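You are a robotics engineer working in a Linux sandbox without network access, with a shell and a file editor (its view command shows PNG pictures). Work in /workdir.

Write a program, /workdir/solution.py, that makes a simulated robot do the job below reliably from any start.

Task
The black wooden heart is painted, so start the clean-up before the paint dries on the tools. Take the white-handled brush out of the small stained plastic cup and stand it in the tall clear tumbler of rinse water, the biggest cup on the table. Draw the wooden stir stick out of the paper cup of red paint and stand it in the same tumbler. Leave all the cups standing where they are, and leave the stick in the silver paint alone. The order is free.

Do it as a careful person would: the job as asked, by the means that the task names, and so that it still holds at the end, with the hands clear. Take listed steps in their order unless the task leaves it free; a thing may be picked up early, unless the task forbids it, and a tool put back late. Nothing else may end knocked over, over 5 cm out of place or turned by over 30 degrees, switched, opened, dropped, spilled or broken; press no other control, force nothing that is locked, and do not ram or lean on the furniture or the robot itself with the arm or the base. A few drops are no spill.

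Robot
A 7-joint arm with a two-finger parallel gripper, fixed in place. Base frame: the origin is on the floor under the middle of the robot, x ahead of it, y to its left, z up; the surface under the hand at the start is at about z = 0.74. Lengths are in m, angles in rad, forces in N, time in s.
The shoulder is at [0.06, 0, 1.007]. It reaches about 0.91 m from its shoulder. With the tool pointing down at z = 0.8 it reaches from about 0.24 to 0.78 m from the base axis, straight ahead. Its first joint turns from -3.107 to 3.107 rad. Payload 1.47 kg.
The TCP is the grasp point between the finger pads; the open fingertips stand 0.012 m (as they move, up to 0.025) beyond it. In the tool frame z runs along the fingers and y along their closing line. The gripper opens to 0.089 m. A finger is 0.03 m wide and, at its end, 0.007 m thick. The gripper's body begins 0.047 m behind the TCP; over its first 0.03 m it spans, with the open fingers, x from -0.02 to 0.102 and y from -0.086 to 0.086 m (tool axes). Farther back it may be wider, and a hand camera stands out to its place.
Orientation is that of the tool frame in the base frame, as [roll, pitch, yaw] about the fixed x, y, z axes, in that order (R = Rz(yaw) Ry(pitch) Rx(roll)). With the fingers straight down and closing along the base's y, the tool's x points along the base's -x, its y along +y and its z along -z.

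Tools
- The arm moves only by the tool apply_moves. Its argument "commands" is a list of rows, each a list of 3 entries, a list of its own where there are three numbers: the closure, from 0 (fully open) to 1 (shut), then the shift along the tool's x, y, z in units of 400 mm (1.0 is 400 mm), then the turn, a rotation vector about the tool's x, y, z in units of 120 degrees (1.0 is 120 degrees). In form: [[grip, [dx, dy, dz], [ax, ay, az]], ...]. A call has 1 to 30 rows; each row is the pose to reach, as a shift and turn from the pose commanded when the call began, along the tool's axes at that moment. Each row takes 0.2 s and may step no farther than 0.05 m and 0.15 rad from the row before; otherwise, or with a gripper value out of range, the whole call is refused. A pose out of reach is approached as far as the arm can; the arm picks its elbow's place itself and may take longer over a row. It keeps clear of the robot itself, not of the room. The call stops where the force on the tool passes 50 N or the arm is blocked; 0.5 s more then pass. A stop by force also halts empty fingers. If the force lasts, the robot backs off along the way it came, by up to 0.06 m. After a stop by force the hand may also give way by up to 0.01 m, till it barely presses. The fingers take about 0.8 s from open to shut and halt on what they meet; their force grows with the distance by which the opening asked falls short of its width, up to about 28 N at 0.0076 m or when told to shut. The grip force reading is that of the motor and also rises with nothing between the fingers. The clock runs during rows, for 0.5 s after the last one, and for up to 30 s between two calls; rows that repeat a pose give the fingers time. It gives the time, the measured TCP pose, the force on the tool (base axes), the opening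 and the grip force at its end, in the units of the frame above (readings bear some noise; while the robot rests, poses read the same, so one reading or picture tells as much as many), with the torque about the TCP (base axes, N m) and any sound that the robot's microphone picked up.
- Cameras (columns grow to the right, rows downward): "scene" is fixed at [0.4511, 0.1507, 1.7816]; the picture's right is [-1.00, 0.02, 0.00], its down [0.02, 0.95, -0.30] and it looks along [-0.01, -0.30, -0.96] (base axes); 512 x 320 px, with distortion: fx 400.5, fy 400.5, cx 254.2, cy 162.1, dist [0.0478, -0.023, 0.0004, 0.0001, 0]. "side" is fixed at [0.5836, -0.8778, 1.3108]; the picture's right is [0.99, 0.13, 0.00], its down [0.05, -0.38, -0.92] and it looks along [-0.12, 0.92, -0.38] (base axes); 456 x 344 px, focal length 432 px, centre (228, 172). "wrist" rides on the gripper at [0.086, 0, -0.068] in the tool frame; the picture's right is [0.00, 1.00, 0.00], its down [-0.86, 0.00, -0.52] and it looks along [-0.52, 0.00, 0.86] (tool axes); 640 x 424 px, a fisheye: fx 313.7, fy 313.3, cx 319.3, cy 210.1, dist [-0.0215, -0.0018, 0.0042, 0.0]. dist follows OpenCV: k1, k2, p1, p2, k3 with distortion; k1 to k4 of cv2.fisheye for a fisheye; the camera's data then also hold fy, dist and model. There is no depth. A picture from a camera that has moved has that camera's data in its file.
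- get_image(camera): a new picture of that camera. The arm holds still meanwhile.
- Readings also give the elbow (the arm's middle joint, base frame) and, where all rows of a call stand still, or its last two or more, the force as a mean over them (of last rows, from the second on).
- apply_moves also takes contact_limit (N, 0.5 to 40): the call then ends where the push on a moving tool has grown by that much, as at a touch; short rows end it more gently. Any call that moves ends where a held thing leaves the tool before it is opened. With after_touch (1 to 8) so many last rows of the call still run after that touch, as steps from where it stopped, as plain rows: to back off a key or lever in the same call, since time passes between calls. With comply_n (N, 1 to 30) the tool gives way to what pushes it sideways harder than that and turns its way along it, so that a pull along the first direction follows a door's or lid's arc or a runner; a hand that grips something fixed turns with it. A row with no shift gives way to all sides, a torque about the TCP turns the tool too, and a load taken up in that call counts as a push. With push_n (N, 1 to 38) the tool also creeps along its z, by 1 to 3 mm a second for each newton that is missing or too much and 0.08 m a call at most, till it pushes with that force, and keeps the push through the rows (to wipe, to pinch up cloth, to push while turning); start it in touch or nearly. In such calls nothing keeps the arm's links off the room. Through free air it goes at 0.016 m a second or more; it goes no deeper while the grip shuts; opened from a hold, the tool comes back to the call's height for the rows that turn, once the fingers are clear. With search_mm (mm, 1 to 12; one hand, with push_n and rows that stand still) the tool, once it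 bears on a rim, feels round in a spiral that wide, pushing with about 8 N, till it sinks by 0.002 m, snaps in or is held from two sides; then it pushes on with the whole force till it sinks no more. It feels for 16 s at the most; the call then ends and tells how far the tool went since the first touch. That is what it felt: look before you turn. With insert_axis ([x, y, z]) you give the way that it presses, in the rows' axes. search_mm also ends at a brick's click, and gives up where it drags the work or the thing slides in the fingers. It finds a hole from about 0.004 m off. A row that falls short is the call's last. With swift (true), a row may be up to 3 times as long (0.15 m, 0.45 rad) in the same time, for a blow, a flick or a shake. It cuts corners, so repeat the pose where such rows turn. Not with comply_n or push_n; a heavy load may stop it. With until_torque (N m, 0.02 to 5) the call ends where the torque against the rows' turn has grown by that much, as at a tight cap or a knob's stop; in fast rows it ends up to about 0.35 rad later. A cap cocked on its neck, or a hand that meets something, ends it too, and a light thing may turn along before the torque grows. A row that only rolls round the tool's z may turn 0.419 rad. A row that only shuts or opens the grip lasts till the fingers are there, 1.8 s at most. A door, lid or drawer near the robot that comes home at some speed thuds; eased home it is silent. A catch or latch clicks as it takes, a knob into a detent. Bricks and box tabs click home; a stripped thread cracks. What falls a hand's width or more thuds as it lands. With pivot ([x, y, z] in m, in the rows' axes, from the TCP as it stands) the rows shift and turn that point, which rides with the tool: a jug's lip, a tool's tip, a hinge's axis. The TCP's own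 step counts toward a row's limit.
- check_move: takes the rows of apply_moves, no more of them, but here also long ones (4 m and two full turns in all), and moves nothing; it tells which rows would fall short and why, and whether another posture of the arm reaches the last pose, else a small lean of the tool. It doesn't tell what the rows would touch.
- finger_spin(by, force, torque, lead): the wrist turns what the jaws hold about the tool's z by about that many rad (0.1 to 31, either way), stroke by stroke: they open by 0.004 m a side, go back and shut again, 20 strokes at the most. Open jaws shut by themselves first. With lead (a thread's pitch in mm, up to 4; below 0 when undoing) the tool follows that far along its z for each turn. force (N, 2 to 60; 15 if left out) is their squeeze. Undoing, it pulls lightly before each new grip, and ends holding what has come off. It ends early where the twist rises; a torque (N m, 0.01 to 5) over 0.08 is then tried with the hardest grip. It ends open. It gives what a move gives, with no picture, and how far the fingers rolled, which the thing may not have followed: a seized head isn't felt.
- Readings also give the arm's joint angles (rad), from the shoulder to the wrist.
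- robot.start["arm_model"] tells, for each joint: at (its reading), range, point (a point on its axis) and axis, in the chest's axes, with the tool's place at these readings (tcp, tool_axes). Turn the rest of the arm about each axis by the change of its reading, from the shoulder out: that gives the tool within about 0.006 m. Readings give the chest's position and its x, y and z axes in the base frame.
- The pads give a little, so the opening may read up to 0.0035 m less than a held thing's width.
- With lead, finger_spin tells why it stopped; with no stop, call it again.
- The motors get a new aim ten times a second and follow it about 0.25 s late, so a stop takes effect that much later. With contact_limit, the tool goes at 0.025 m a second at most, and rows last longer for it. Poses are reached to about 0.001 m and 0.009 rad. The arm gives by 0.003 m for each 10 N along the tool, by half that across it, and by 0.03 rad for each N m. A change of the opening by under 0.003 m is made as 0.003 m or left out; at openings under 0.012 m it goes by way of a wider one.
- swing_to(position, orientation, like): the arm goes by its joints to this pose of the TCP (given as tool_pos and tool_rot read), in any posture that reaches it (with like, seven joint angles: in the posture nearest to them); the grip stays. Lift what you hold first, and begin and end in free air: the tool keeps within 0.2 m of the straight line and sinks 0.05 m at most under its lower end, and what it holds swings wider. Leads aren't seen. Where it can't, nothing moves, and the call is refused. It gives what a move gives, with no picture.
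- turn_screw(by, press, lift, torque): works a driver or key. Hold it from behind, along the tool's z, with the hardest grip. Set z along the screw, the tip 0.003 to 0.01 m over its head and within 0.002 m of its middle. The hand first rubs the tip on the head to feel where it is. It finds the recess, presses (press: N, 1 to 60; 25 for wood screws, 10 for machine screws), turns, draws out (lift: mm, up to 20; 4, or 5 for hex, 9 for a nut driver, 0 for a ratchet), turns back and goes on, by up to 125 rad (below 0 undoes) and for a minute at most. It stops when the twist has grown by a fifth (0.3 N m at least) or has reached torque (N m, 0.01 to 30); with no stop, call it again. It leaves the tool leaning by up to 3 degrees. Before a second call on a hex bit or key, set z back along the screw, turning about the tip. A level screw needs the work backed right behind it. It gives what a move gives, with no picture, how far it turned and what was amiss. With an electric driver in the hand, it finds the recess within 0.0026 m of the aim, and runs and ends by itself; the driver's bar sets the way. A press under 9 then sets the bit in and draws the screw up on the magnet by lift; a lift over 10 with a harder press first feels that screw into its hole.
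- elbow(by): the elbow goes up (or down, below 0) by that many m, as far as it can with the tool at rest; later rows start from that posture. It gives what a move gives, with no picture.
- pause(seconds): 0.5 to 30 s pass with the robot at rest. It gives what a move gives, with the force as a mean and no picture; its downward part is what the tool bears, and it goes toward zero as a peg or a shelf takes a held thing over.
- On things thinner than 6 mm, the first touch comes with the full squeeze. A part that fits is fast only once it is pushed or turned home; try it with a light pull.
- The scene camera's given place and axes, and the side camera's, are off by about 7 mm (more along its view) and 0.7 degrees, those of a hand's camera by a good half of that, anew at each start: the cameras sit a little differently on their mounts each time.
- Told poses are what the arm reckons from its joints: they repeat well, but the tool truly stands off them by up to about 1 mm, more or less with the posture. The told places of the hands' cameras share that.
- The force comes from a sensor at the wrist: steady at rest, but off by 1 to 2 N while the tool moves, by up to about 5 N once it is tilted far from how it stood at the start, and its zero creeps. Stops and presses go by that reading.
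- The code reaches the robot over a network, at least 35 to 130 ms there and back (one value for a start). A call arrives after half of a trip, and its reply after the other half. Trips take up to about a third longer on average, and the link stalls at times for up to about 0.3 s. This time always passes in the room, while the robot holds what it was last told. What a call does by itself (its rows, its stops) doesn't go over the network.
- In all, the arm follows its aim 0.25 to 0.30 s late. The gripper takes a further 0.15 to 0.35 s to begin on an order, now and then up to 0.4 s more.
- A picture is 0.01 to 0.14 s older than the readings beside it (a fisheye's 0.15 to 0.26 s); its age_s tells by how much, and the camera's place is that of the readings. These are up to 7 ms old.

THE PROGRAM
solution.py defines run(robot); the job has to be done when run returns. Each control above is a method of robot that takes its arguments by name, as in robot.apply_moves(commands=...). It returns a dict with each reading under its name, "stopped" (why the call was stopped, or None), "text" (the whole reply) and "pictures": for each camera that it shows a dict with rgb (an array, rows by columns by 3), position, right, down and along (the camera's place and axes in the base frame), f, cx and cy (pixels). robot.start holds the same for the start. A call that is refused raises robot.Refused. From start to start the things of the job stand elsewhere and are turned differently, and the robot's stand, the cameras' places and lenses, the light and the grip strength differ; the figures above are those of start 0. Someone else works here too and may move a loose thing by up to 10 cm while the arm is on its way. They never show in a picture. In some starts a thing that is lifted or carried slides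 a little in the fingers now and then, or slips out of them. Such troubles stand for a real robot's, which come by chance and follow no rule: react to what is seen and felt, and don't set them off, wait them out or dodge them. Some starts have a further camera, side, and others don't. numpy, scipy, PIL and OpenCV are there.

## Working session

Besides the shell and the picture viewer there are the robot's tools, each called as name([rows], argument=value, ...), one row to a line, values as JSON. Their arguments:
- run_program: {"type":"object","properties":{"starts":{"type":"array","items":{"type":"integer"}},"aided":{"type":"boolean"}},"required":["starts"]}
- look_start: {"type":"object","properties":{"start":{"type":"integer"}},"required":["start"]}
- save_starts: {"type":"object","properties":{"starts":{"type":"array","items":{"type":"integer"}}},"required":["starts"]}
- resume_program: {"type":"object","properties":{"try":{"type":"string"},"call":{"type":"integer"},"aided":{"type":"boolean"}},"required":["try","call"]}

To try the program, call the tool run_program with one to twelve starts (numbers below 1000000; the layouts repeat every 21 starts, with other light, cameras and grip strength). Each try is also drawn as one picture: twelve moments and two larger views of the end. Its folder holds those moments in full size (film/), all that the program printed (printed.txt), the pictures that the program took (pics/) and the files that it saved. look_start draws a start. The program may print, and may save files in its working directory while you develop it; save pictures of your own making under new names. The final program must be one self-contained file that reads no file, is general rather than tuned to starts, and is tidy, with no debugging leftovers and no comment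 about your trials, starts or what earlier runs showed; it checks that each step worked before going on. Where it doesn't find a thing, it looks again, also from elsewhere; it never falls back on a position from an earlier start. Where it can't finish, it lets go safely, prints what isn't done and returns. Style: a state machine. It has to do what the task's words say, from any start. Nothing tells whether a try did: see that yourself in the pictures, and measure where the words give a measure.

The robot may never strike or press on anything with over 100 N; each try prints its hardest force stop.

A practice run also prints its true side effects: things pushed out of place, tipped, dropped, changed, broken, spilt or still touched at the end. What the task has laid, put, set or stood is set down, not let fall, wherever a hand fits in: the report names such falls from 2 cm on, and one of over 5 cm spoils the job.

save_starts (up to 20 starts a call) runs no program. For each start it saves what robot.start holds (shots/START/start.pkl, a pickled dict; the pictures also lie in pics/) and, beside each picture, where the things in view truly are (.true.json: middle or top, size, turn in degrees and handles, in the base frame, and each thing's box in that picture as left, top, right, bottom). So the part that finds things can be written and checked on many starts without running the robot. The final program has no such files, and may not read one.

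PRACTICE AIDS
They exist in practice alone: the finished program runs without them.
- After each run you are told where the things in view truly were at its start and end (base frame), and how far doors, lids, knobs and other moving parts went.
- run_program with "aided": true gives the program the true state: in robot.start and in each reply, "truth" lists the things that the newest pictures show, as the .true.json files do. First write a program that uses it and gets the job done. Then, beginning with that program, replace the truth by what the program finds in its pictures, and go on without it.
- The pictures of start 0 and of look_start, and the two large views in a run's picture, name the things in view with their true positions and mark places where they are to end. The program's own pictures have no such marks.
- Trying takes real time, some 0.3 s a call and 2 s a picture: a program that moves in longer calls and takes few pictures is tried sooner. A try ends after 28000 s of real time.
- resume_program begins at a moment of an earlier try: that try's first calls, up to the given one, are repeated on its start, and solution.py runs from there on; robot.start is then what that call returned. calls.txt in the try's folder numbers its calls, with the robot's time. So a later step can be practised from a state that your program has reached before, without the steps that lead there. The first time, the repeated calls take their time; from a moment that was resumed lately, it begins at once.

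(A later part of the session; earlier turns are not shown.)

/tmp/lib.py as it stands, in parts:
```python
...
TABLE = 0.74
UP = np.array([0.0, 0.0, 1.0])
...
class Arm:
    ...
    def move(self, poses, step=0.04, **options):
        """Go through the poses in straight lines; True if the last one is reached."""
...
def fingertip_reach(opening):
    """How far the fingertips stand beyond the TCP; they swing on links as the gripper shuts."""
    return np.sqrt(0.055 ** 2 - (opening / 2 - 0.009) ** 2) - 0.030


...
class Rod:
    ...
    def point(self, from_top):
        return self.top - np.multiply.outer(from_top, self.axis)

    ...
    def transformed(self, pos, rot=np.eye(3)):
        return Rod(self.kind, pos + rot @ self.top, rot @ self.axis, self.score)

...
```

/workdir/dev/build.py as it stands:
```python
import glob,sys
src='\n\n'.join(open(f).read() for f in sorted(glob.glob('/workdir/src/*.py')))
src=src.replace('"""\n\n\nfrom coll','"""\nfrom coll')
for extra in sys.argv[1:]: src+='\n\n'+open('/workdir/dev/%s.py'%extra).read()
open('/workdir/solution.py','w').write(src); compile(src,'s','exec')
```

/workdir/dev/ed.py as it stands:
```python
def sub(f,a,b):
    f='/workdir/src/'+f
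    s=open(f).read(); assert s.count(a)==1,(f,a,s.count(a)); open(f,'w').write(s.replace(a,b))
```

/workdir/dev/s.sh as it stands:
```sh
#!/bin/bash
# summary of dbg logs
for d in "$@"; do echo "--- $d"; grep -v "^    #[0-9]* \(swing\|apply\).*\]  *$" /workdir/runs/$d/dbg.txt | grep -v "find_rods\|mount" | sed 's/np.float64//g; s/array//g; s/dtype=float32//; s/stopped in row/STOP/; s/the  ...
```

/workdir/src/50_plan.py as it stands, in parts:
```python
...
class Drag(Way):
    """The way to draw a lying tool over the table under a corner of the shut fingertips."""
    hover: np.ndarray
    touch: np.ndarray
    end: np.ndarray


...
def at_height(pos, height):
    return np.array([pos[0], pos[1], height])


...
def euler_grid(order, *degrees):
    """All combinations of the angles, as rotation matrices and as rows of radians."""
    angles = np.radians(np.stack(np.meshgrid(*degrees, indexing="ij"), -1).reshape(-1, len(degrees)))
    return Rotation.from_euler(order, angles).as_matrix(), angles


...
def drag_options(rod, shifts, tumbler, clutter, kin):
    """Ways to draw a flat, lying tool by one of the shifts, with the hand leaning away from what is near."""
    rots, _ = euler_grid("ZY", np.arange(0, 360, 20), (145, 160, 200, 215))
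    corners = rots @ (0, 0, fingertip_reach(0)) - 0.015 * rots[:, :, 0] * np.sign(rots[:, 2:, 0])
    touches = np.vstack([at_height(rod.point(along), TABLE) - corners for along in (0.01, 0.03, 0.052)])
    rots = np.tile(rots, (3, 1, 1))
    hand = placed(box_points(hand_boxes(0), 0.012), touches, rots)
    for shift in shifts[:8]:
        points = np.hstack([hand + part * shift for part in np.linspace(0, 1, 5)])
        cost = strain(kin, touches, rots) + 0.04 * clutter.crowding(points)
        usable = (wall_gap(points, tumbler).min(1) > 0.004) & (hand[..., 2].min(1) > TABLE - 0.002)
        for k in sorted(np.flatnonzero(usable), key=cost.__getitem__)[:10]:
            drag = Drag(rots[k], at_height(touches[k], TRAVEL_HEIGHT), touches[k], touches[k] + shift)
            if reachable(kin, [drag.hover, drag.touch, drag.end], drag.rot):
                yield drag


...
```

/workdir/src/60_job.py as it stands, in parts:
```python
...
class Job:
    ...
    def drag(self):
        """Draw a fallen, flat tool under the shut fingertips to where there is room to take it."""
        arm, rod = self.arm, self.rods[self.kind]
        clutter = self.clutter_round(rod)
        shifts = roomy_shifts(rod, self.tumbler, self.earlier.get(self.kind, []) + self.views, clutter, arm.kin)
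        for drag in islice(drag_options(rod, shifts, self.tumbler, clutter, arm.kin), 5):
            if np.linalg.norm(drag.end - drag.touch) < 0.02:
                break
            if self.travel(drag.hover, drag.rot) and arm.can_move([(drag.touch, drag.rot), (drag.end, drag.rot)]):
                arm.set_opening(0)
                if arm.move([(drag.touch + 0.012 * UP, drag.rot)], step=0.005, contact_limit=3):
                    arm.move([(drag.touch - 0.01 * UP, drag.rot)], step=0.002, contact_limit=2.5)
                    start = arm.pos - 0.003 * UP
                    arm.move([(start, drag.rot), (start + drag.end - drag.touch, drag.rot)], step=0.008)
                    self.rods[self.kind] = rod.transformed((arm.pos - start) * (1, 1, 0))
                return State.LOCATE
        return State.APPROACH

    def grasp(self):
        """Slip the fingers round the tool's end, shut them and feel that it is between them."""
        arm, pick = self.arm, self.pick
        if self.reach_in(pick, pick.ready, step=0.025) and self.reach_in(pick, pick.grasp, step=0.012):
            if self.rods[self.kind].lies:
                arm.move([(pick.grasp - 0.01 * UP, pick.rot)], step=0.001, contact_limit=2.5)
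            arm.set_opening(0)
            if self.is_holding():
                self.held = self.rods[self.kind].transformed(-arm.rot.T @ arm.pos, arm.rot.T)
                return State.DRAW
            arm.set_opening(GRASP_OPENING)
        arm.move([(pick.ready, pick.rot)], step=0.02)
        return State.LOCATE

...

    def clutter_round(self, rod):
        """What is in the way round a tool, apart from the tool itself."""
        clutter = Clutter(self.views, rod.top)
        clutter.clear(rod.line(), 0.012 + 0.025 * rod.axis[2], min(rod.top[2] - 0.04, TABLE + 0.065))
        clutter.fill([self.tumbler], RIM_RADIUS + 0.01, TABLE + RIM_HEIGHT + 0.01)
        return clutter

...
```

```bash
cd /workdir/dev; cat > e5.py <<'E'
from ed import sub
sub('50_plan.py','''    rots, _ = euler_grid("ZY", np.arange(0, 360, 20), (145, 160, 200, 215))
    corners = rots @ (0, 0, fingertip_reach(0)) - 0.015 * rots[:, :, 0] * np.sign(rots[:, 2:, 0])
    touches = np.vstack([at_height(rod.point(along), TABLE) - corners for along in (0.01, 0.03, 0.052)])
''','''    rots, _ = euler_grid("ZYZ", np.arange(0, 360, 20), (145, 160), (0, 90, 180, 270))
    lowest_edges = (0, 0, fingertip_reach(0)) - (0.015, 0.007, 0) * np.sign(rots[:, 2].round(3))
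    edges = np.einsum("nij,nj->ni", rots, lowest_edges)
    touches = np.vstack([at_height(rod.point(along), TABLE) - edges for along in (0.01, 0.03, 0.05)])
''')
sub('50_plan.py','under a corner of the shut fingertips','under an edge of the shut fingertips')
sub('60_job.py','''                if arm.move([(drag.touch + 0.012 * UP, drag.rot)], step=0.005, contact_limit=3):
                    arm.move([(drag.touch - 0.01 * UP, drag.rot)], step=0.002, contact_limit=2.5)
                    start = arm.pos - 0.003 * UP
                    arm.move([(start, drag.rot), (start + drag.end - drag.touch, drag.rot)], step=0.008)
                    self.rods[self.kind] = rod.transformed((arm.pos - start) * (1, 1, 0))
''','''                if arm.move([(drag.touch + 0.012 * UP, drag.rot)], step=0.005, contact_limit=3):
                    self.press_down(drag.touch, drag.rot, 0.003)
                    arm.move([(at_height(drag.end, arm.pos[2]), drag.rot)], step=0.008)
                    self.rods[self.kind] = rod.transformed((arm.pos - drag.touch) * (1, 1, 0))
''')
sub('60_job.py','''                arm.move([(pick.grasp - 0.01 * UP, pick.rot)], step=0.001, contact_limit=2.5)
''','''                self.press_down(pick.grasp, pick.rot, 0.002)
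''')
sub('60_job.py','''    def clutter_round(self, rod):
''','''    def press_down(self, pos, rot, give):
        """Feel for the table just under a place and bear on it lightly, by the arm's give."""
        arm = self.arm
        arm.move([(pos - 0.01 * UP, rot)], step=0.001, contact_limit=2.5)
        arm.move([(arm.pos - give * UP, rot)], step=0.001)

    def clutter_round(self, rod):
''')
E
python3 e5.py; cd ..; python3 dev/build.py; cd dev; cat rp.py | head; python3 u2.py 041_start152 029_start152 030_start160 041_start153 041_start154 041_start155 041_start157 041_start158 041_start160
```

```text
from common import *
import glob
from scipy.spatial.transform import Rotation
m=lib()
def pics(run):
    out=[]
    for f in sorted(glob.glob(f'/workdir/runs/{run}/pics/*_wrist.json'))[1:]:
        p=json.load(open(f)); p['rgb']=cv2.imread(f[:-5]+'.png')[...,::-1].copy(); p['n']=int(os.path.basename(f)[:3])
        A=np.array([p['right'],p['down'],p['along']])
        C=np.array([[0,1,0],[-0.857,0,-0.515],[-0.515,0,0.857]])
041_start152 [ 0.413 -0.288  0.732] [-0.71 -0.7  -0.  ] [ 0.386 -0.238  0.74 ] slant [] 43 shifts [[0.10000000149011612, -0.019999999552965164], [0.10000000149011612, -0.05000000074505806]]
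     [ 0.1  -0.03  0.  ] z [-0.57  0.   -0.82] 1.2s then slant [np.float64(55.0)]
029_start152 [ 0.417 -0.282  0.732] [-0.59 -0.81 -0.  ] [ 0.385 -0.243  0.74 ] slant [] 38 shifts [[0.07999999821186066, -0.05000000074505806], [0.07999999821186066, -0.07999999821186066]]
030_start160 [ 0.273 -0.214  0.739] [-0.78 -0.62 -0.01] [ 0.288 -0.146  0.74 ] slant [] 43 shifts [[0.11999999731779099, -0.019999999552965164], [0.11999999731779099, -0.15000000596046448]]
     [ 0.12 -0.03  0.  ] z [ 0.1   0.56 -0.82] 1.1s then slant [np.float64(65.0)]
041_start153 [ 0.365 -0.186  0.734] [-0.76 -0.65 -0.03] [ 0.366 -0.08   0.74 ] slant [np.float64(60.0)] 69 shifts [[0.11999999731779099, -0.0], [0.11999999731779099, -0.019999999552965164]]
     [ 0.12 -0.    0.  ] z [ 0.06  0.34 -0.94] 1.0s then slant [np.float64(55.0)]
041_start154 [ 0.378 -0.227  0.737] [-0.41 -0.91 -0.02] [ 0.372 -0.068  0.74 ] slant [np.float64(65.0)] 97 shifts [[0.07999999821186066, 0.019999999552965164], [0.07999999821186066, 0.05000000074505806]]
     [0.08 0.03 0.  ] z [-0.34  0.   -0.94] 1.1s then slant [np.float64(45.0)]
041_start155 [ 0.422 -0.201  0.735] [-0.65 -0.76  0.01] [ 0.399 -0.089  0.74 ] slant [np.float64(65.0)] 73 shifts [[0.10000000149011612, 0.019999999552965164], [0.10000000149011612, -0.0]]
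     [0.1  0.03 0.  ] z [ 0.17  0.3  -0.94] 1.0s then slant [np.float64(45.0)]
041_start157 [ 0.456 -0.248  0.734] [-0.57 -0.82 -0.03] [ 0.482 -0.074  0.74 ] slant [np.float64(60.0)] 94 shifts [[0.05000000074505806, -0.0], [0.05000000074505806, 0.019999999552965164]]
     [ 0.05 -0.    0.  ] z [ 0.32  0.12 -0.94] 0.9s then slant [np.float64(55.0)]
041_start158 [ 0.371 -0.203  0.737] [-0.62 -0.79  0.01] [ 0.282 -0.042  0.74 ] slant [np.float64(70.0)] 109 shifts [[0.10000000149011612, 0.10000000149011612], [0.10000000149011612, 0.07999999821186066]]
     [0.1 0.1 0. ] z [ 0.06  0.34 -0.94] 1.3s then slant [np.float64(45.0)]
041_start160 [ 0.329 -0.24   0.736] [-0.18 -0.98 -0.04] [ 0.288 -0.146  0.74 ] slant [np.float64(70.0)] 61 shifts [[0.07999999821186066, -0.0], [0.07999999821186066, -0.019999999552965164]]
     [ 0.08 -0.    0.  ] z [-0.32 -0.12 -0.94] 1.1s then slant [np.float64(45.0)]
```

```bash
cd /workdir; python3 dev/build.py shim slip4
```

```text
(no output)
```

run_program(starts=[152,156,159,161,162,163,164,165,166,167], aided=true)

```text
start 152: the program ran to its end; ended at 179 s after 83 calls; force stops 0; side effects: red stick was dropped, not set down; picture: runs/044_start152/film.png
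truly, at the start (base frame, m): art brush middle [0.872, -0.067, 0.814], turned 179.0 degrees; rinse cup middle [0.383, -0.243, 0.795], turned 125.0 degrees; red stir stick middle [0.627, -0.154, 0.791], turned -20.0 degrees; pearl paint flip lid middle [0.607, -0.298, 0.836], turned to -0.0 degrees (shut 0.0, open 150.0); pearl paint cap middle [0.607, -0.298, 0.824], turned -5.0 degrees; gold paint flip lid middle [0.582, -0.354, 0.836], turned to -0.0 degrees (shut 0.0, open 150.0); gold paint cap middle [0.582, -0.354, 0.824], turned -1.0 degrees; red paint tube middle [0.673, -0.04, 0.83], turned 173.0 degrees; red paint cup middle [0.635, -0.139, 0.768], turned -6.0 degrees; pearl paint bottle middle [0.607, -0.298, 0.784], turned -5.0 degrees; gold paint bottle middle [0.582, -0.354, 0.784], turned -1.0 degrees
truly, at the end (base frame, m): art brush middle [0.872, -0.067, 0.814], turned 179.0 degrees; rinse cup middle [0.383, -0.243, 0.795], turned 125.0 degrees; red stir stick middle [0.427, -0.258, 0.741], turned -46.0 degrees; pearl paint flip lid middle [0.607, -0.298, 0.836], turned to -0.0 degrees (shut 0.0, open 150.0); gold paint flip lid middle [0.582, -0.354, 0.836], turned to -0.0 degrees (shut 0.0, open 150.0); pearl paint cap middle [0.607, -0.298, 0.824], turned -5.0 degrees; gold paint cap middle [0.582, -0.354, 0.824], turned -1.0 degrees; pearl paint bottle middle [0.607, -0.298, 0.784], turned -5.0 degrees; gold paint bottle middle [0.582, -0.354, 0.784], turned -1.0 degrees; red paint cup middle [0.635, -0.138, 0.768], turned -6.0 degrees; red paint tube middle [0.673, -0.04, 0.83], turned 173.0 degrees; gold paint cup middle [0.697, -0.158, 0.768], turned -10.0 degrees
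truly, parts that move: pearl paint flip lid turns from 0 (shut) to 150 (open) degrees: -0 at the start, -0 to -0 on the way, -0 at the end; gold paint flip lid turns from 0 (shut) to 150 (open) degrees: -0 at the start, -0 to -0 on the way, -0 at the end
The stir stick slipped out of the fingers; looking for it.
Leaving the stir stick: too many attempts.
NOT DONE: the stir stick is not seen standing in the tumbler.
NOT DONE: the brush is not seen standing in the tumbler.

start 156: the program ran to its end; ended at 352 s after 176 calls; force stops 0; side effects: none; picture: runs/044_start156/film.png
truly, at the start (base frame, m): art brush middle [0.822, -0.017, 0.814], turned 179.0 degrees; rinse cup middle [0.266, -0.061, 0.795], turned 17.0 degrees; red stir stick middle [0.577, -0.104, 0.791], turned -20.0 degrees; gold paint flip lid middle [0.532, -0.304, 0.836], turned to -0.0 degrees (shut 0.0, open 150.0); gold paint cap middle [0.532, -0.304, 0.824], turned -1.0 degrees; pearl paint flip lid middle [0.557, -0.248, 0.836], turned to -0.0 degrees (shut 0.0, open 150.0); pearl paint cap middle [0.557, -0.248, 0.824], turned -5.0 degrees; gold paint bottle middle [0.532, -0.304, 0.784], turned -1.0 degrees; pearl paint bottle middle [0.557, -0.248, 0.784], turned -5.0 degrees
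truly, at the end (base frame, m): art brush middle [0.822, -0.017, 0.814], turned 179.0 degrees; rinse cup middle [0.266, -0.061, 0.795], turned 17.0 degrees; red stir stick middle [0.263, -0.061, 0.79], turned -90.0 degrees; pearl paint flip lid middle [0.557, -0.248, 0.836], turned to -0.0 degrees (shut 0.0, open 150.0); red paint tube middle [0.623, 0.01, 0.83], turned 173.0 degrees; pearl paint cap middle [0.557, -0.248, 0.824], turned -5.0 degrees; red paint cup middle [0.585, -0.088, 0.768], turned -6.0 degrees
truly, parts that move: gold paint flip lid turns from 0 (shut) to 150 (open) degrees: -0 at the start, -0 to -0 on the way, -0 at the end; pearl paint flip lid turns from 0 (shut) to 150 (open) degrees: -0 at the start, -0 to -0 on the way, -0 at the end
The stir stick slipped out of the fingers; looking for it.
The stir stick slipped out of the fingers; looking for it.
The stir stick slipped out of the fingers; looking for it.
The stir stick stands in the tumbler.
NOT DONE: the brush is not seen standing in the tumbler.

start 159: the program ran to its end; ended at 155 s after 75 calls; force stops 0; side effects: red stick was dropped, not set down; picture: runs/044_start159/film.png
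truly, at the start (base frame, m): art brush middle [0.822, -0.017, 0.814], turned 179.0 degrees; rinse cup middle [0.354, -0.1, 0.795], turned 53.0 degrees; red stir stick middle [0.577, -0.104, 0.791], turned -20.0 degrees; gold paint flip lid middle [0.532, -0.304, 0.836], turned to -0.0 degrees (shut 0.0, open 150.0); gold paint cap middle [0.532, -0.304, 0.824], turned -1.0 degrees; pearl paint flip lid middle [0.557, -0.248, 0.836], turned to -0.0 degrees (shut 0.0, open 150.0); pearl paint cap middle [0.557, -0.248, 0.824], turned -5.0 degrees; gold paint bottle middle [0.532, -0.304, 0.784], turned -1.0 degrees; pearl paint bottle middle [0.557, -0.248, 0.784], turned -5.0 degrees
truly, at the end (base frame, m): art brush middle [0.822, -0.017, 0.814], turned 179.0 degrees; rinse cup middle [0.354, -0.1, 0.795], turned 53.0 degrees; red stir stick middle [0.38, -0.164, 0.745], turned -111.0 degrees; alcohol bottle cap middle [0.913, -0.01, 0.902], turned -77.0 degrees; alcohol bottle middle [0.913, -0.01, 0.823], turned -77.0 degrees; texture paste tube middle [0.68, 0.039, 0.837], turned 169.0 degrees; stained cup middle [0.822, -0.043, 0.771], turned -21.0 degrees; silver stir stick middle [0.732, -0.046, 0.791], turned 87.0 degrees; red paint tube middle [0.623, 0.01, 0.83], turned 173.0 degrees; tube cap middle [0.68, 0.039, 0.754], turned 169.0 degrees; silver paint cup middle [0.714, -0.045, 0.768], turned -14.0 degrees; tote lid middle [0.93, 0.495, 0.886], turned -90.0 degrees; gold paint cup middle [0.647, -0.108, 0.768], turned -10.0 degrees
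truly, parts that move: gold paint flip lid turns from 0 (shut) to 150 (open) degrees: -0 at the start, -0 to -0 on the way, -0 at the end; pearl paint flip lid turns from 0 (shut) to 150 (open) degrees: -0 at the start, -0 to -0 on the way, -0 at the end
The stir stick slipped out of the fingers; looking for it.
Leaving the stir stick: it is out of reach.
NOT DONE: the stir stick is not seen standing in the tumbler.
NOT DONE: the brush is not seen standing in the tumbler.

start 161: the program ran to its end; ended at 143 s after 69 calls; force stops 0; side effects: red stick was dropped, not set down; picture: runs/044_start161/film.png
truly, at the start (base frame, m): art brush middle [0.872, -0.067, 0.814], turned 179.0 degrees; rinse cup middle [0.427, -0.066, 0.795], turned 25.0 degrees; red stir stick middle [0.627, -0.154, 0.791], turned -20.0 degrees; tote lid middle [0.575, 0.445, 0.886], turned -90.0 degrees
truly, at the end (base frame, m): art brush middle [0.872, -0.067, 0.814], turned 179.0 degrees; rinse cup middle [0.42, -0.064, 0.795], turned 16.0 degrees; red stir stick middle [0.417, -0.064, 0.791], turned -22.0 degrees; red paint tube middle [0.673, -0.04, 0.83], turned 173.0 degrees; red paint cup middle [0.635, -0.139, 0.768], turned -6.0 degrees; texture paste tube middle [0.73, -0.011, 0.837], turned 169.0 degrees; pearl paint flip lid middle [0.607, -0.298, 0.836], turned to -0.0 degrees (shut 0.0, open 150.0); tube cap middle [0.673, -0.04, 0.751], turned 173.0 degrees; pearl paint cap middle [0.607, -0.298, 0.824], turned -5.0 degrees; gold paint cup middle [0.697, -0.158, 0.768], turned -10.0 degrees; gold paint flip lid middle [0.582, -0.354, 0.836], turned to -0.0 degrees (shut 0.0, open 150.0); pearl paint bottle middle [0.607, -0.298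, 0.784], turned -5.0 degrees; gold paint cap middle [0.582, -0.354, 0.824], turned -1.0 degrees; tube cap middle [0.73, -0.011, 0.754], turned 169.0 degrees
truly, parts that move: pearl paint flip lid turns from 0 (shut) to 150 (open) degrees: -0 at the start, -0 to -0 on the way, -0 at the end; gold paint flip lid turns from 0 (shut) to 150 (open) degrees: -0 at the start, -0 to -0 on the way, -0 at the end
The stir stick slipped out of the fingers; looking for it.
The stir stick slipped out of the fingers; looking for it.
The stir stick stands in the tumbler.
NOT DONE: the brush is not seen standing in the tumbler.

start 162: the program ran to its end; ended at 129 s after 69 calls; force stops 0; side effects: red stick was dropped, not set down; picture: runs/044_start162/film.png
truly, at the start (base frame, m): art brush middle [0.872, -0.067, 0.814], turned 179.0 degrees; rinse cup middle [0.424, -0.132, 0.795], turned 4.0 degrees; red stir stick middle [0.627, -0.154, 0.791], turned -20.0 degrees; red paint tube middle [0.673, -0.04, 0.83], turned 173.0 degrees
truly, at the end (base frame, m): art brush middle [0.872, -0.067, 0.814], turned 179.0 degrees; rinse cup middle [0.423, -0.13, 0.795], turned 5.0 degrees; red stir stick middle [0.425, -0.132, 0.79], turned 82.0 degrees; red paint tube middle [0.673, -0.04, 0.83], turned 173.0 degrees; pearl paint flip lid middle [0.607, -0.298, 0.836], turned to -0.0 degrees (shut 0.0, open 150.0); red paint cup middle [0.635, -0.139, 0.768], turned -6.0 degrees; pearl paint cap middle [0.607, -0.298, 0.824], turned -5.0 degrees; gold paint flip lid middle [0.582, -0.354, 0.836], turned to -0.0 degrees (shut 0.0, open 150.0); gold paint cap middle [0.582, -0.354, 0.824], turned -1.0 degrees; pearl paint bottle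 middle [0.607, -0.298, 0.784], turned -5.0 degrees; tube cap middle [0.673, -0.04, 0.751], turned 173.0 degrees; texture paste tube middle [0.73, -0.011, 0.837], turned 169.0 degrees; gold paint cup middle [0.697, -0.158, 0.768], turned -10.0 degrees; gold paint bottle middle [0.582, -0.354, 0.784], turned -1.0 degrees
truly, parts that move: pearl paint flip lid turns from 0 (shut) to 150 (open) degrees: -0 at the start, -0 to -0 on the way, -0 at the end; gold paint flip lid turns from 0 (shut) to 150 (open) degrees: -0 at the start, -0 to -0 on the way, -0 at the end
The stir stick slipped out of the fingers; looking for it.
The stir stick slipped out of the fingers; looking for it.
The stir stick stands in the tumbler.
NOT DONE: the brush is not seen standing in the tumbler.

start 163: the program ran to its end; ended at 460 s after 205 calls; force stops 0; side effects: red stick on the floor; red stick was dropped, not set down; picture: runs/044_start163/film.png
truly, at the start (base frame, m): art brush middle [0.822, -0.117, 0.814], turned 179.0 degrees; rinse cup middle [0.321, -0.151, 0.795], turned -2.0 degrees; red stir stick middle [0.577, -0.204, 0.791], turned -20.0 degrees; red paint tube middle [0.623, -0.09, 0.83], turned 173.0 degrees; red paint cup middle [0.585, -0.189, 0.768], turned -6.0 degrees; texture paste tube middle [0.68, -0.061, 0.837], turned 169.0 degrees; pearl paint flip lid middle [0.557, -0.348, 0.836], turned to -0.0 degrees (shut 0.0, open 150.0); tube cap middle [0.623, -0.09, 0.751], turned 173.0 degrees; pearl paint cap middle [0.557, -0.348, 0.824], turned -5.0 degrees
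truly, at the end (base frame, m): art brush middle [0.822, -0.117, 0.814], turned 179.0 degrees; rinse cup middle [0.321, -0.151, 0.795], turned -2.0 degrees; red stir stick middle [-0.013, -0.298, 0.001], turned -100.0 degrees; pearl paint flip lid middle [0.557, -0.348, 0.836], turned to -0.0 degrees (shut 0.0, open 150.0); pearl paint cap middle [0.557, -0.348, 0.824], turned -5.0 degrees; red paint tube middle [0.623, -0.09, 0.83], turned 173.0 degrees; red paint cup middle [0.585, -0.189, 0.768], turned -6.0 degrees; gold paint flip lid middle [0.532, -0.404, 0.836], turned to -0.0 degrees (shut 0.0, open 150.0); gold paint cap middle [0.532, -0.404, 0.824], turned -1.0 degrees; pearl paint bottle middle [0.557, -0.348, 0.784], turned -5.0 degrees; gold paint cup middle [0.647, -0.208, 0.768], turned -10.0 degrees; texture paste tube middle [0.68, -0.061, 0.837], turned 169.0 degrees; tube cap middle [0.623, -0.09, 0.751], turned 173.0 degrees; gold paint bottle middle [0.532, -0.404, 0.784], turned -1.0 degrees; silver stir stick middle [0.732, -0.146, 0.791], turned 87.0 degrees; silver paint cup middle [0.714, -0.145, 0.768], turned -14.0 degrees
truly, parts that move: pearl paint flip lid turns from 0 (shut) to 150 (open) degrees: -0 at the start, -0 to -0 on the way, -0 at the end; gold paint flip lid turns from 0 (shut) to 150 (open) degrees: -0 at the start, -0 to -0 on the way, -0 at the end
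The stir stick slipped out of the fingers; looking for it.
The stir stick slipped out of the fingers; looking for it.
The stir stick slipped out of the fingers; looking for it.
Leaving the stir stick: it is out of reach.
NOT DONE: the stir stick is not seen standing in the tumbler.
NOT DONE: the brush is not seen standing in the tumbler.

start 164: the program ran to its end; ended at 214 s after 109 calls; force stops 0; side effects: none; picture: runs/044_start164/film.png
truly, at the start (base frame, m): art brush middle [0.822, -0.117, 0.814], turned 179.0 degrees; rinse cup middle [0.408, -0.625, 0.795], turned -163.0 degrees; red stir stick middle [0.577, -0.204, 0.791], turned -20.0 degrees; gold paint flip lid middle [0.532, -0.404, 0.836], turned to -0.0 degrees (shut 0.0, open 150.0); gold paint cap middle [0.532, -0.404, 0.824], turned -1.0 degrees; pearl paint flip lid middle [0.557, -0.348, 0.836], turned to -0.0 degrees (shut 0.0, open 150.0); pearl paint cap middle [0.557, -0.348, 0.824], turned -5.0 degrees; gold paint bottle middle [0.532, -0.404, 0.784], turned -1.0 degrees
truly, at the end (base frame, m): art brush middle [0.822, -0.117, 0.814], turned 179.0 degrees; rinse cup middle [0.408, -0.625, 0.795], turned -163.0 degrees; red stir stick middle [0.406, -0.628, 0.79], turned 178.0 degrees; gold paint flip lid middle [0.532, -0.404, 0.836], turned to -0.0 degrees (shut 0.0, open 150.0); gold paint cap middle [0.532, -0.404, 0.824], turned -1.0 degrees; gold paint bottle middle [0.532, -0.404, 0.784], turned -1.0 degrees; pearl paint flip lid middle [0.557, -0.348, 0.836], turned to -0.0 degrees (shut 0.0, open 150.0); pearl paint cap middle [0.557, -0.348, 0.824], turned -5.0 degrees; craft brush middle [0.448, -0.878, 0.744], turned 180.0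 degrees; pearl paint bottle middle [0.557, -0.348, 0.784], turned -5.0 degrees; portion cup middle [0.691, -0.549, 0.766], turned 157.0 degrees
truly, parts that move: gold paint flip lid turns from 0 (shut) to 150 (open) degrees: -0 at the start, -0 to -0 on the way, -0 at the end; pearl paint flip lid turns from 0 (shut) to 150 (open) degrees: -0 at the start, -0 to -0 on the way, -0 at the end
The stir stick slipped out of the fingers; looking for it.
The stir stick stands in the tumbler.
NOT DONE: the brush is not seen standing in the tumbler.

start 165: the program did not end by itself; ended at 85 s after 47 calls; force stops 0; side effects: red stick was dropped, not set down; picture: runs/044_start165/film.png
truly, at the start (base frame, m): art brush middle [0.822, -0.117, 0.814], turned 179.0 degrees; rinse cup middle [0.421, -0.148, 0.795], turned -138.0 degrees; red stir stick middle [0.577, -0.204, 0.791], turned -20.0 degrees; red paint tube middle [0.623, -0.09, 0.83], turned 173.0 degrees; tote lid middle [0.525, 0.395, 0.886], turned -90.0 degrees; texture paste tube middle [0.68, -0.061, 0.837], turned 169.0 degrees
truly, at the end (base frame, m): art brush middle [0.822, -0.117, 0.814], turned 179.0 degrees; rinse cup middle [0.421, -0.148, 0.795], turned -138.0 degrees; red stir stick middle [0.422, -0.238, 0.741], turned -57.0 degrees; pearl paint flip lid middle [0.557, -0.348, 0.836], turned to -0.0 degrees (shut 0.0, open 150.0); pearl paint cap middle [0.557, -0.348, 0.824], turned -5.0 degrees; gold paint flip lid middle [0.532, -0.404, 0.836], turned to -0.0 degrees (shut 0.0, open 150.0); red paint cup middle [0.585, -0.189, 0.768], turned -6.0 degrees; red paint tube middle [0.623, -0.09, 0.83], turned 173.0 degrees; gold paint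 cap middle [0.532, -0.404, 0.824], turned -1.0 degrees; pearl paint bottle middle [0.557, -0.348, 0.784], turned -5.0 degrees; gold paint bottle middle [0.532, -0.404, 0.784], turned -1.0 degrees; gold paint cup middle [0.647, -0.208, 0.768], turned -10.0 degrees; tube cap middle [0.623, -0.09, 0.751], turned 173.0 degrees; texture paste tube middle [0.68, -0.061, 0.837], turned 169.0 degrees; tube cap middle [0.68, -0.061, 0.754], turned 169.0 degrees; silver paint cup middle [0.714, -0.145, 0.768], turned -14.0 degrees
truly, parts that move: pearl paint flip lid turns from 0 (shut) to 150 (open) degrees: -0 at the start, -0 to -0 on the way, -0 at the end; gold paint flip lid turns from 0 (shut) to 150 (open) degrees: -0 at the start, -0 to -0 on the way, -0 at the end
The stir stick slipped out of the fingers; looking for it.

start 166: the program ran to its end; ended at 278 s after 128 calls; force stops 0; side effects: none; picture: runs/044_start166/film.png
truly, at the start (base frame, m): art brush middle [0.822, -0.117, 0.814], turned 179.0 degrees; rinse cup middle [0.417, -0.539, 0.795], turned 153.0 degrees; red stir stick middle [0.577, -0.204, 0.791], turned -20.0 degrees; pearl paint flip lid middle [0.557, -0.348, 0.836], turned to -0.0 degrees (shut 0.0, open 150.0); pearl paint cap middle [0.557, -0.348, 0.824], turned -5.0 degrees; gold paint flip lid middle [0.532, -0.404, 0.836], turned to -0.0 degrees (shut 0.0, open 150.0); gold paint cap middle [0.532, -0.404, 0.824], turned -1.0 degrees; red paint tube middle [0.623, -0.09, 0.83], turned 173.0 degrees; red paint cup middle [0.585, -0.189, 0.768], turned -6.0 degrees; pearl paint bottle middle [0.557, -0.348, 0.784], turned -5.0 degrees; gold paint bottle middle [0.532, -0.404, 0.784],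 turned -1.0 degrees
truly, at the end (base frame, m): art brush middle [0.822, -0.117, 0.814], turned 179.0 degrees; rinse cup middle [0.417, -0.539, 0.795], turned 153.0 degrees; red stir stick middle [0.521, -0.265, 0.741], turned -16.0 degrees; pearl paint flip lid middle [0.557, -0.348, 0.836], turned to 0.0 degrees (shut 0.0, open 150.0); pearl paint cap middle [0.557, -0.348, 0.824], turned -4.0 degrees; gold paint flip lid middle [0.532, -0.404, 0.836], turned to -0.0 degrees (shut 0.0, open 150.0); red paint cup middle [0.585, -0.189, 0.768], turned -6.0 degrees; gold paint cap middle [0.532, -0.404, 0.824], turned -1.0 degrees; red paint tube middle [0.623, -0.09, 0.83], turned 173.0 degrees; pearl paint bottle middle [0.557, -0.348, 0.784], turned -4.0 degrees; gold paint bottle middle [0.532, -0.404, 0.784], turned -1.0 degrees; gold paint cup middle [0.647, -0.208, 0.768], turned -10.0 degrees; texture paste tube middle [0.68, -0.061, 0.837], turned 169.0 degrees; tube cap middle [0.623, -0.09, 0.751], turned 173.0 degrees; silver stir stick middle [0.732, -0.146, 0.791], turned 87.0 degrees; silver paint cup middle [0.714, -0.145, 0.768], turned -14.0 degrees
truly, parts that move: pearl paint flip lid turns from 0 (shut) to 150 (open) degrees: -0 at the start, -0 to -0 on the way, 0 at the end; gold paint flip lid turns from 0 (shut) to 150 (open) degrees: -0 at the start, -0 to -0 on the way, -0 at the end
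The stir stick slipped out of the fingers; looking for it.
Leaving the stir stick: it is out of reach.
NOT DONE: the stir stick is not seen standing in the tumbler.
NOT DONE: the brush is not seen standing in the tumbler.

start 167: the program ran to its end; ended at 390 s after 182 calls; force stops 0; side effects: red stick was dropped, not set down; picture: runs/044_start167/film.png
truly, at the start (base frame, m): art brush middle [0.822, -0.017, 0.814], turned 179.0 degrees; rinse cup middle [0.296, -0.009, 0.795], turned 76.0 degrees; red stir stick middle [0.577, -0.104, 0.791], turned -20.0 degrees; tote lid middle [0.525, 0.495, 0.886], turned -90.0 degrees
truly, at the end (base frame, m): art brush middle [0.822, -0.017, 0.814], turned 179.0 degrees; rinse cup middle [0.296, -0.009, 0.795], turned 76.0 degrees; red stir stick middle [0.454, -0.032, 0.745], turned 102.0 degrees; pearl paint flip lid middle [0.557, -0.248, 0.836], turned to -0.0 degrees (shut 0.0, open 150.0); pearl paint cap middle [0.557, -0.248, 0.824], turned -5.0 degrees; red paint tube middle [0.623, 0.01, 0.83], turned 173.0 degrees; gold paint flip lid middle [0.532, -0.304, 0.836], turned to -0.0 degrees (shut 0.0, open 150.0); red paint cup middle [0.585, -0.088, 0.768], turned -6.0 degrees; gold paint cap middle [0.532, -0.304, 0.824], turned -1.0 degrees; gold paint cup middle [0.647, -0.108, 0.768], turned -10.0 degrees; pearl paint bottle middle [0.557, -0.248, 0.784], turned -5.0 degrees; texture paste tube middle [0.68, 0.039, 0.837], turned 169.0 degrees; silver stir stick middle [0.732, -0.046, 0.791], turned 87.0 degrees; gold paint bottle middle [0.532, -0.304, 0.784], turned -1.0 degrees; silver paint cup middle [0.714, -0.045, 0.768], turned -14.0 degrees; tube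 cap middle [0.623, 0.01, 0.751], turned 173.0 degrees
truly, parts that move: pearl paint flip lid turns from 0 (shut) to 150 (open) degrees: -0 at the start, -0 to -0 on the way, -0 at the end; gold paint flip lid turns from 0 (shut) to 150 (open) degrees: -0 at the start, -0 to -0 on the way, -0 at the end
The stir stick slipped out of the fingers; looking for it.
The stir stick slipped out of the fingers; looking for it.
The stir stick slipped out of the fingers; looking for it.
The stir stick slipped out of the fingers; looking for it.
Leaving the stir stick: too many attempts.
NOT DONE: the stir stick is not seen standing in the tumbler.
NOT DONE: the brush is not seen standing in the tumbler.
```

```bash
cd /workdir; cat runs/044_start165/printed.txt; tail -12 runs/044_start165/dbg.txt | cut -c1-220; tail -5 runs/044_start165/calls.txt; ls -la --time-style=full-iso runs/044_start165 runs/044_start164 | head -30; nproc; uptime
```

```text
The stir stick slipped out of the fingers; looking for it.
   find_rods 18.3s [0.73, 0.73, 0.36, 0.35]
   find_rod 18.3s ('brush', '0.73 mid [ 0.824 -0.119  0.813] ax [0.   0.51 0.86] err [ 0.0018 -0.0019 -0.0007]')
   find_tumblers 2.3s ([0.54, 0.24, 0.22], array([ 0.424, -0.148,  0.74 ]), array([ 0.003, -0.   ]))
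== locate stir stick 67.6
    #44 swing 83.1 [0.4389, -0.2569, 1.0418] [-0.6, -0.2, -0.0, 2.0, 0.0, 1.1, -0.1] 0.0887 [0.2, 0.1, 0.0]  
    #46 swing 85.2 [0.3538, -0.1747, 1.0274] [-0.6, -0.8, -0.0, 2.7, 0.1, 0.8, -0.9] 0.0887 [0.5, -0.3, 0.3]  
   find_rods 2.0s [0.66, 0.66, 0.24, 0.22]
   find_rods 0.5s [0.66, 0.66]
   find_rod 2.7s ('stir stick', '0.86 mid [ 0.424 -0.237  0.739] ax [-0.84 -0.54 -0.02] err [ 0.0023  0.001  -0.0021]')
== approach stir stick 85.2
   pick z [ 0.1886  0.3963 -0.8986] x [0.3862 0.8114 0.4388] slant 69.0
== drag stir stick 85.2
43 67.8 s get_image
44 83.1 s swing_to
45 83.2 s get_image
46 85.2 s swing_to
47 85.3 s get_image
runs/044_start164:
total 24732
drwxr-xr-x   4 agent agent     4096 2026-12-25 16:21:52.072645424 +0000 .
drwxr-xr-x 230 agent agent    12288 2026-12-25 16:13:25.384624053 +0000 ..
-rw-r--r--   1 agent agent     2298 1970-01-01 00:00:00.000000000 +0000 calls.txt
-rw-r--r--   1 agent agent    12647 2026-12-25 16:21:34.626738134 +0000 dbg.txt
drwxr-xr-x   2 agent agent     4096 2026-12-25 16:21:52.008645422 +0000 film
-rw-r--r--   1 agent agent  1511980 1970-01-01 00:00:00.000000000 +0000 film.png
-rw-r--r--   1 agent agent 23692370 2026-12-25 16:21:34.632644689 +0000 log.pkl
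drwxr-xr-x   2 agent agent     4096 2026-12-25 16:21:32.138965805 +0000 pics
-rw-r--r--   1 agent agent      154 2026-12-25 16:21:34.626738134 +0000 printed.txt
-rw-r--r--   1 agent agent    62482 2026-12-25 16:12:37.820144300 +0000 solution.py

runs/044_start165:
total 1652
drwxr-xr-x   4 agent agent    4096 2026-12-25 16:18:58.520638104 +0000 .
drwxr-xr-x 230 agent agent   12288 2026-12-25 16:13:25.384624053 +0000 ..
-rw-r--r--   1 agent agent     933 1970-01-01 00:00:00.000000000 +0000 calls.txt
-rw-r--r--   1 agent agent    5184 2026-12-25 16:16:42.612082939 +0000 dbg.txt
drwxr-xr-x   2 agent agent    4096 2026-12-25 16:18:58.416638100 +0000 film
-rw-r--r--   1 agent agent 1581275 1970-01-01 00:00:00.000000000 +0000 film.png
drwxr-xr-x   2 agent agent    4096 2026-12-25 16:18:42.100637412 +0000 pics
-rw-r--r--   1 agent agent      59 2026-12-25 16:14:51.432988397 +0000 printed.txt
-rw-r--r--   1 agent agent   62482 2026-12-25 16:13:25.398863241 +0000 solution.py
2
 16:30:07 up  8:54,  0 users,  load average: 0.73, 1.56, 2.25
```

```bash
cd /workdir; for r in 152 159 161 162; do W=190 dev/s.sh 044_start$r | grep -v "find_tumblers\|'brush'" | sed -n '/HOOK/,$p'; done
```

```text
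HOOK slip stir stick 0.4
{'name': 'red stir stick', 'centre': [0.427, -0.258, 0.741], 'size': [0.01, 0.002, 0.114], 'yaw': -46.0, 'tilt': 90, 'foot_top_z': [0.74, 0.742]} [ 0.386 -0.24 0.74 ]
== confirm stir stick 47.1
 follow_tumbler 0.6s ('0.71', ([-2., -1.]), 'err', ([1., 2.]))
 find_standing 2.2s ('stir stick', None)
== survey stir stick 54.3
 find_rod 30.5s ('stir stick', '0.61 mid [ 0.43 -0.254 0.733] ax [-0.7 -0.72 0.02] err [ 0.0029 0.0036 -0.0076]')
== locate stir stick 64.7
 find_rod 1.4s ('stir stick', None)
== survey stir stick 83.4
 find_rod 7.1s ('stir stick', '0.62 mid [ 0.43 -0.255 0.734] ax [-0.69 -0.72 0.02] err [ 0.0029 0.0033 -0.007 ]')
== locate stir stick 102.0
 find_rod 1.1s ('stir stick', None)
== survey stir stick 120.1
 find_rod 7.3s ('stir stick', '0.56 mid [ 0.434 -0.256 0.752] ax [-0.73 -0.69 -0.04] err [0.0073 0.0021 0.011 ]')
== locate stir stick 129.7
 find_rod 1.6s ('stir stick', None)
== survey stir stick 147.5
 find_rod 8.1s ('stir stick', '0.63 mid [ 0.43 -0.254 0.734] ax [-0.7 -0.71 0.02] err [ 0.0032 0.0035 -0.007 ]')
== locate stir stick 158.3
 find_rod 1.4s ('stir stick', None)
== choose brush 179.2
== locate brush 179.2
== choose 179.2
HOOK slip stir stick 0.7
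{'name': 'red stir stick', 'centre': [0.38, -0.164, 0.745], 'size': [0.01, 0.002, 0.114], 'yaw': -111.0, 'tilt': 90, 'foot_top_z': [0.74, 0.75]} [ 0.358 -0.098 0.74 ]
== confirm stir stick 46.9
 follow_tumbler 0.8s ('0.60', ([-2., -2.]), 'err', ([2., 0.]))
 find_standing 4.3s ('stir stick', None)
== survey stir stick 55.7
 find_rod 24.3s ('stir stick', None)
 REFUSED swing_to it found no way there; nothing moved
 REFUSED swing_to it found no way there; nothing moved
 find_rod 132.1s ('stir stick', '0.52 mid [ 0.976 -0.003 0.844] ax [-0.63 -0.18 0.75] err [0.596 0.1606 0.099 ]')
== locate stir stick 85.5
 find_rod 2.4s ('stir stick', '0.50 mid [ 1.124 -0.037 0.827] ax [-0.6 0.1 0.79] err [0.7444 0.1269 0.0821]')
== locate stir stick 92.1
 find_rod 2.6s ('stir stick', '0.54 mid [1.284 0.039 0.785] ax [-0.63 -0.54 0.56] err [0.904 0.2028 0.0398]')
== locate stir stick 100.9
 find_rod 2.3s ('stir stick', '0.42 mid [1.321 0.177 0.755] ax [-0.89 -0.23 0.4 ] err [0.9406 0.341 0.0101]')
== locate stir stick 115.5
 find_rod 2.7s ('stir stick', '0.46 mid [1.203 0.193 0.803] ax [-0.87 -0.14 0.47] err [0.8231 0.3573 0.0582]')
== locate stir stick 127.8
 find_rod 2.4s ('stir stick', '0.38 mid [1.208 0.199 0.805] ax [-0.61 -0.2 0.77] err [0.8275 0.3629 0.06 ]')
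== locate stir stick 143.7
 find_rod 2.6s ('stir stick', '0.43 mid [1.205 0.2 0.806] ax [-0.61 -0.17 0.77] err [0.8251 0.3636 0.0608]')
== approach stir stick 154.3
 pick z [ 0.2047 0.387 -0.8991] x [0.4204 0.7947 0.4378] slant 55.0
== choose brush 154.3
== locate brush 154.3
== choose 154.3
HOOK slip stir stick 0.7
{'name': 'red stir stick', 'centre': [0.445, -0.158, 0.741], 'size': [0.01, 0.002, 0.114], 'yaw': -11.0, 'tilt': 90, 'foot_top_z': [0.74, 0.742]} [ 0.428 -0.066 0.74 ]
== confirm stir stick 48.7
 follow_tumbler 0.3s ('0.74', ([-2., 1.]), 'err', ([-1., 1.]))
 find_standing 3.3s ('stir stick', None)
== survey stir stick 58.2
 find_rod 31.4s ('stir stick', '0.76 mid [ 0.445 -0.156 0.737] ax [-0.19 -0.98 -0.01] err [ 0.0002 0.0017 -0.0038]')
== locate stir stick 70.7
 find_rod 120.9s ('stir stick', '0.82 mid [ 0.446 -0.156 0.741] ax [-0.19 -0.98 -0.01] err [0.0006 0.0016 0.0001]')
== approach stir stick 90.0
 find_shift 0.1s (([0., 0., 0.], ), (0.6585357189178467))
 pick z [ 0.1545 0.8118 -0.5631] x [0.1053 0.5531 0.8264] slant 35.0
== grasp stir stick 108.6
 #56 apply 115.9 [0.4394, -0.1887, 0.7663] [-0.8, 0.6, 0.0, 1.9, 0.7, 1.4, -2.7] 0.0364 [0.0, -0.6, 0.6] STOP 6: touch
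== draw stir stick 120.4
== carry stir stick 125.2
 #62 apply 129.5 [0.4277, -0.0954, 1.0518] [-0.8, -0.4, 0.3, 2.2, 0.4, 1.4, -1.5] 0.0 [0.1, -0.3, 0.0] STOP 8: the held thing left the tool; the commanded pose is now the measured one 
== confirm stir stick 129.5
 follow_tumbler 0.4s ('0.73', ([-8., 3.]), 'err', ([0., 1.]))
 find_standing 1.9s ('stir stick', '0.64 mid [ 0.418 -0.063 0.789] ax [-0.48 -0.38 0.79] err [ 0.0007 0.0007 -0.0022]')
== choose brush 142.8
== locate brush 142.8
== choose 142.8
HOOK slip stir stick 0.25
{'name': 'red stir stick', 'centre': [0.469, -0.214, 0.741], 'size': [0.01, 0.002, 0.114], 'yaw': 177.0, 'tilt': 90, 'foot_top_z': [0.74, 0.742]} [ 0.424 -0.134 0.74 ]
== confirm stir stick 43.9
 follow_tumbler 0.4s ('0.70', ([-1., 2.]), 'err', ([-1., 0.]))
 find_standing 2.6s ('stir stick', None)
== survey stir stick 53.6
 find_rod 29.7s ('stir stick', '0.71 mid [ 0.469 -0.215 0.739] ax [-0.07 -1. -0.03] err [-0.0002 -0.0005 -0.0018]')
== locate stir stick 64.0
 find_rod 2.2s ('stir stick', '0.86 mid [ 0.468 -0.215 0.738] ax [-0.05 -1. -0.02] err [-0.001 -0.0013 -0.003 ]')
== approach stir stick 83.0
 find_shift 0.1s (([0.001, 0.003, 0. ], ), (0.6406413217385609))
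 pick z [ 0.0465 0.8763 -0.4795] x [0.0254 0.4788 0.8775] slant 30.0
== grasp stir stick 103.0
 #56 apply 108.7 [0.4674, -0.2486, 0.7646] [-0.9, 1.0, 0.1, 1.4, 0.6, 1.6, -2.6] 0.0364 [0.6, 0.8, 2.4] STOP 7: touch
== draw stir stick 111.7
== carry stir stick 116.0
 #62 apply 119.6 [0.4234, -0.1421, 1.0522] [-0.8, -0.2, 0.2, 2.0, 0.3, 1.5, -2.2] 0.0 [0.1, 0.1, 0.1] STOP 8: the held thing left the tool; the commanded pose is now the measured one 
== confirm stir stick 119.6
 follow_tumbler 0.6s ('0.69', ([-4., 3.]), 'err', ([-1., -1.]))
 find_standing 2.3s ('stir stick', '0.74 mid [ 0.423 -0.133 0.789] ax [ 0.62 -0.06 0.78] err [-0.0016 -0.0012 -0.001 ]')
== choose brush 129.4
== locate brush 129.4
== choose 129.4
```

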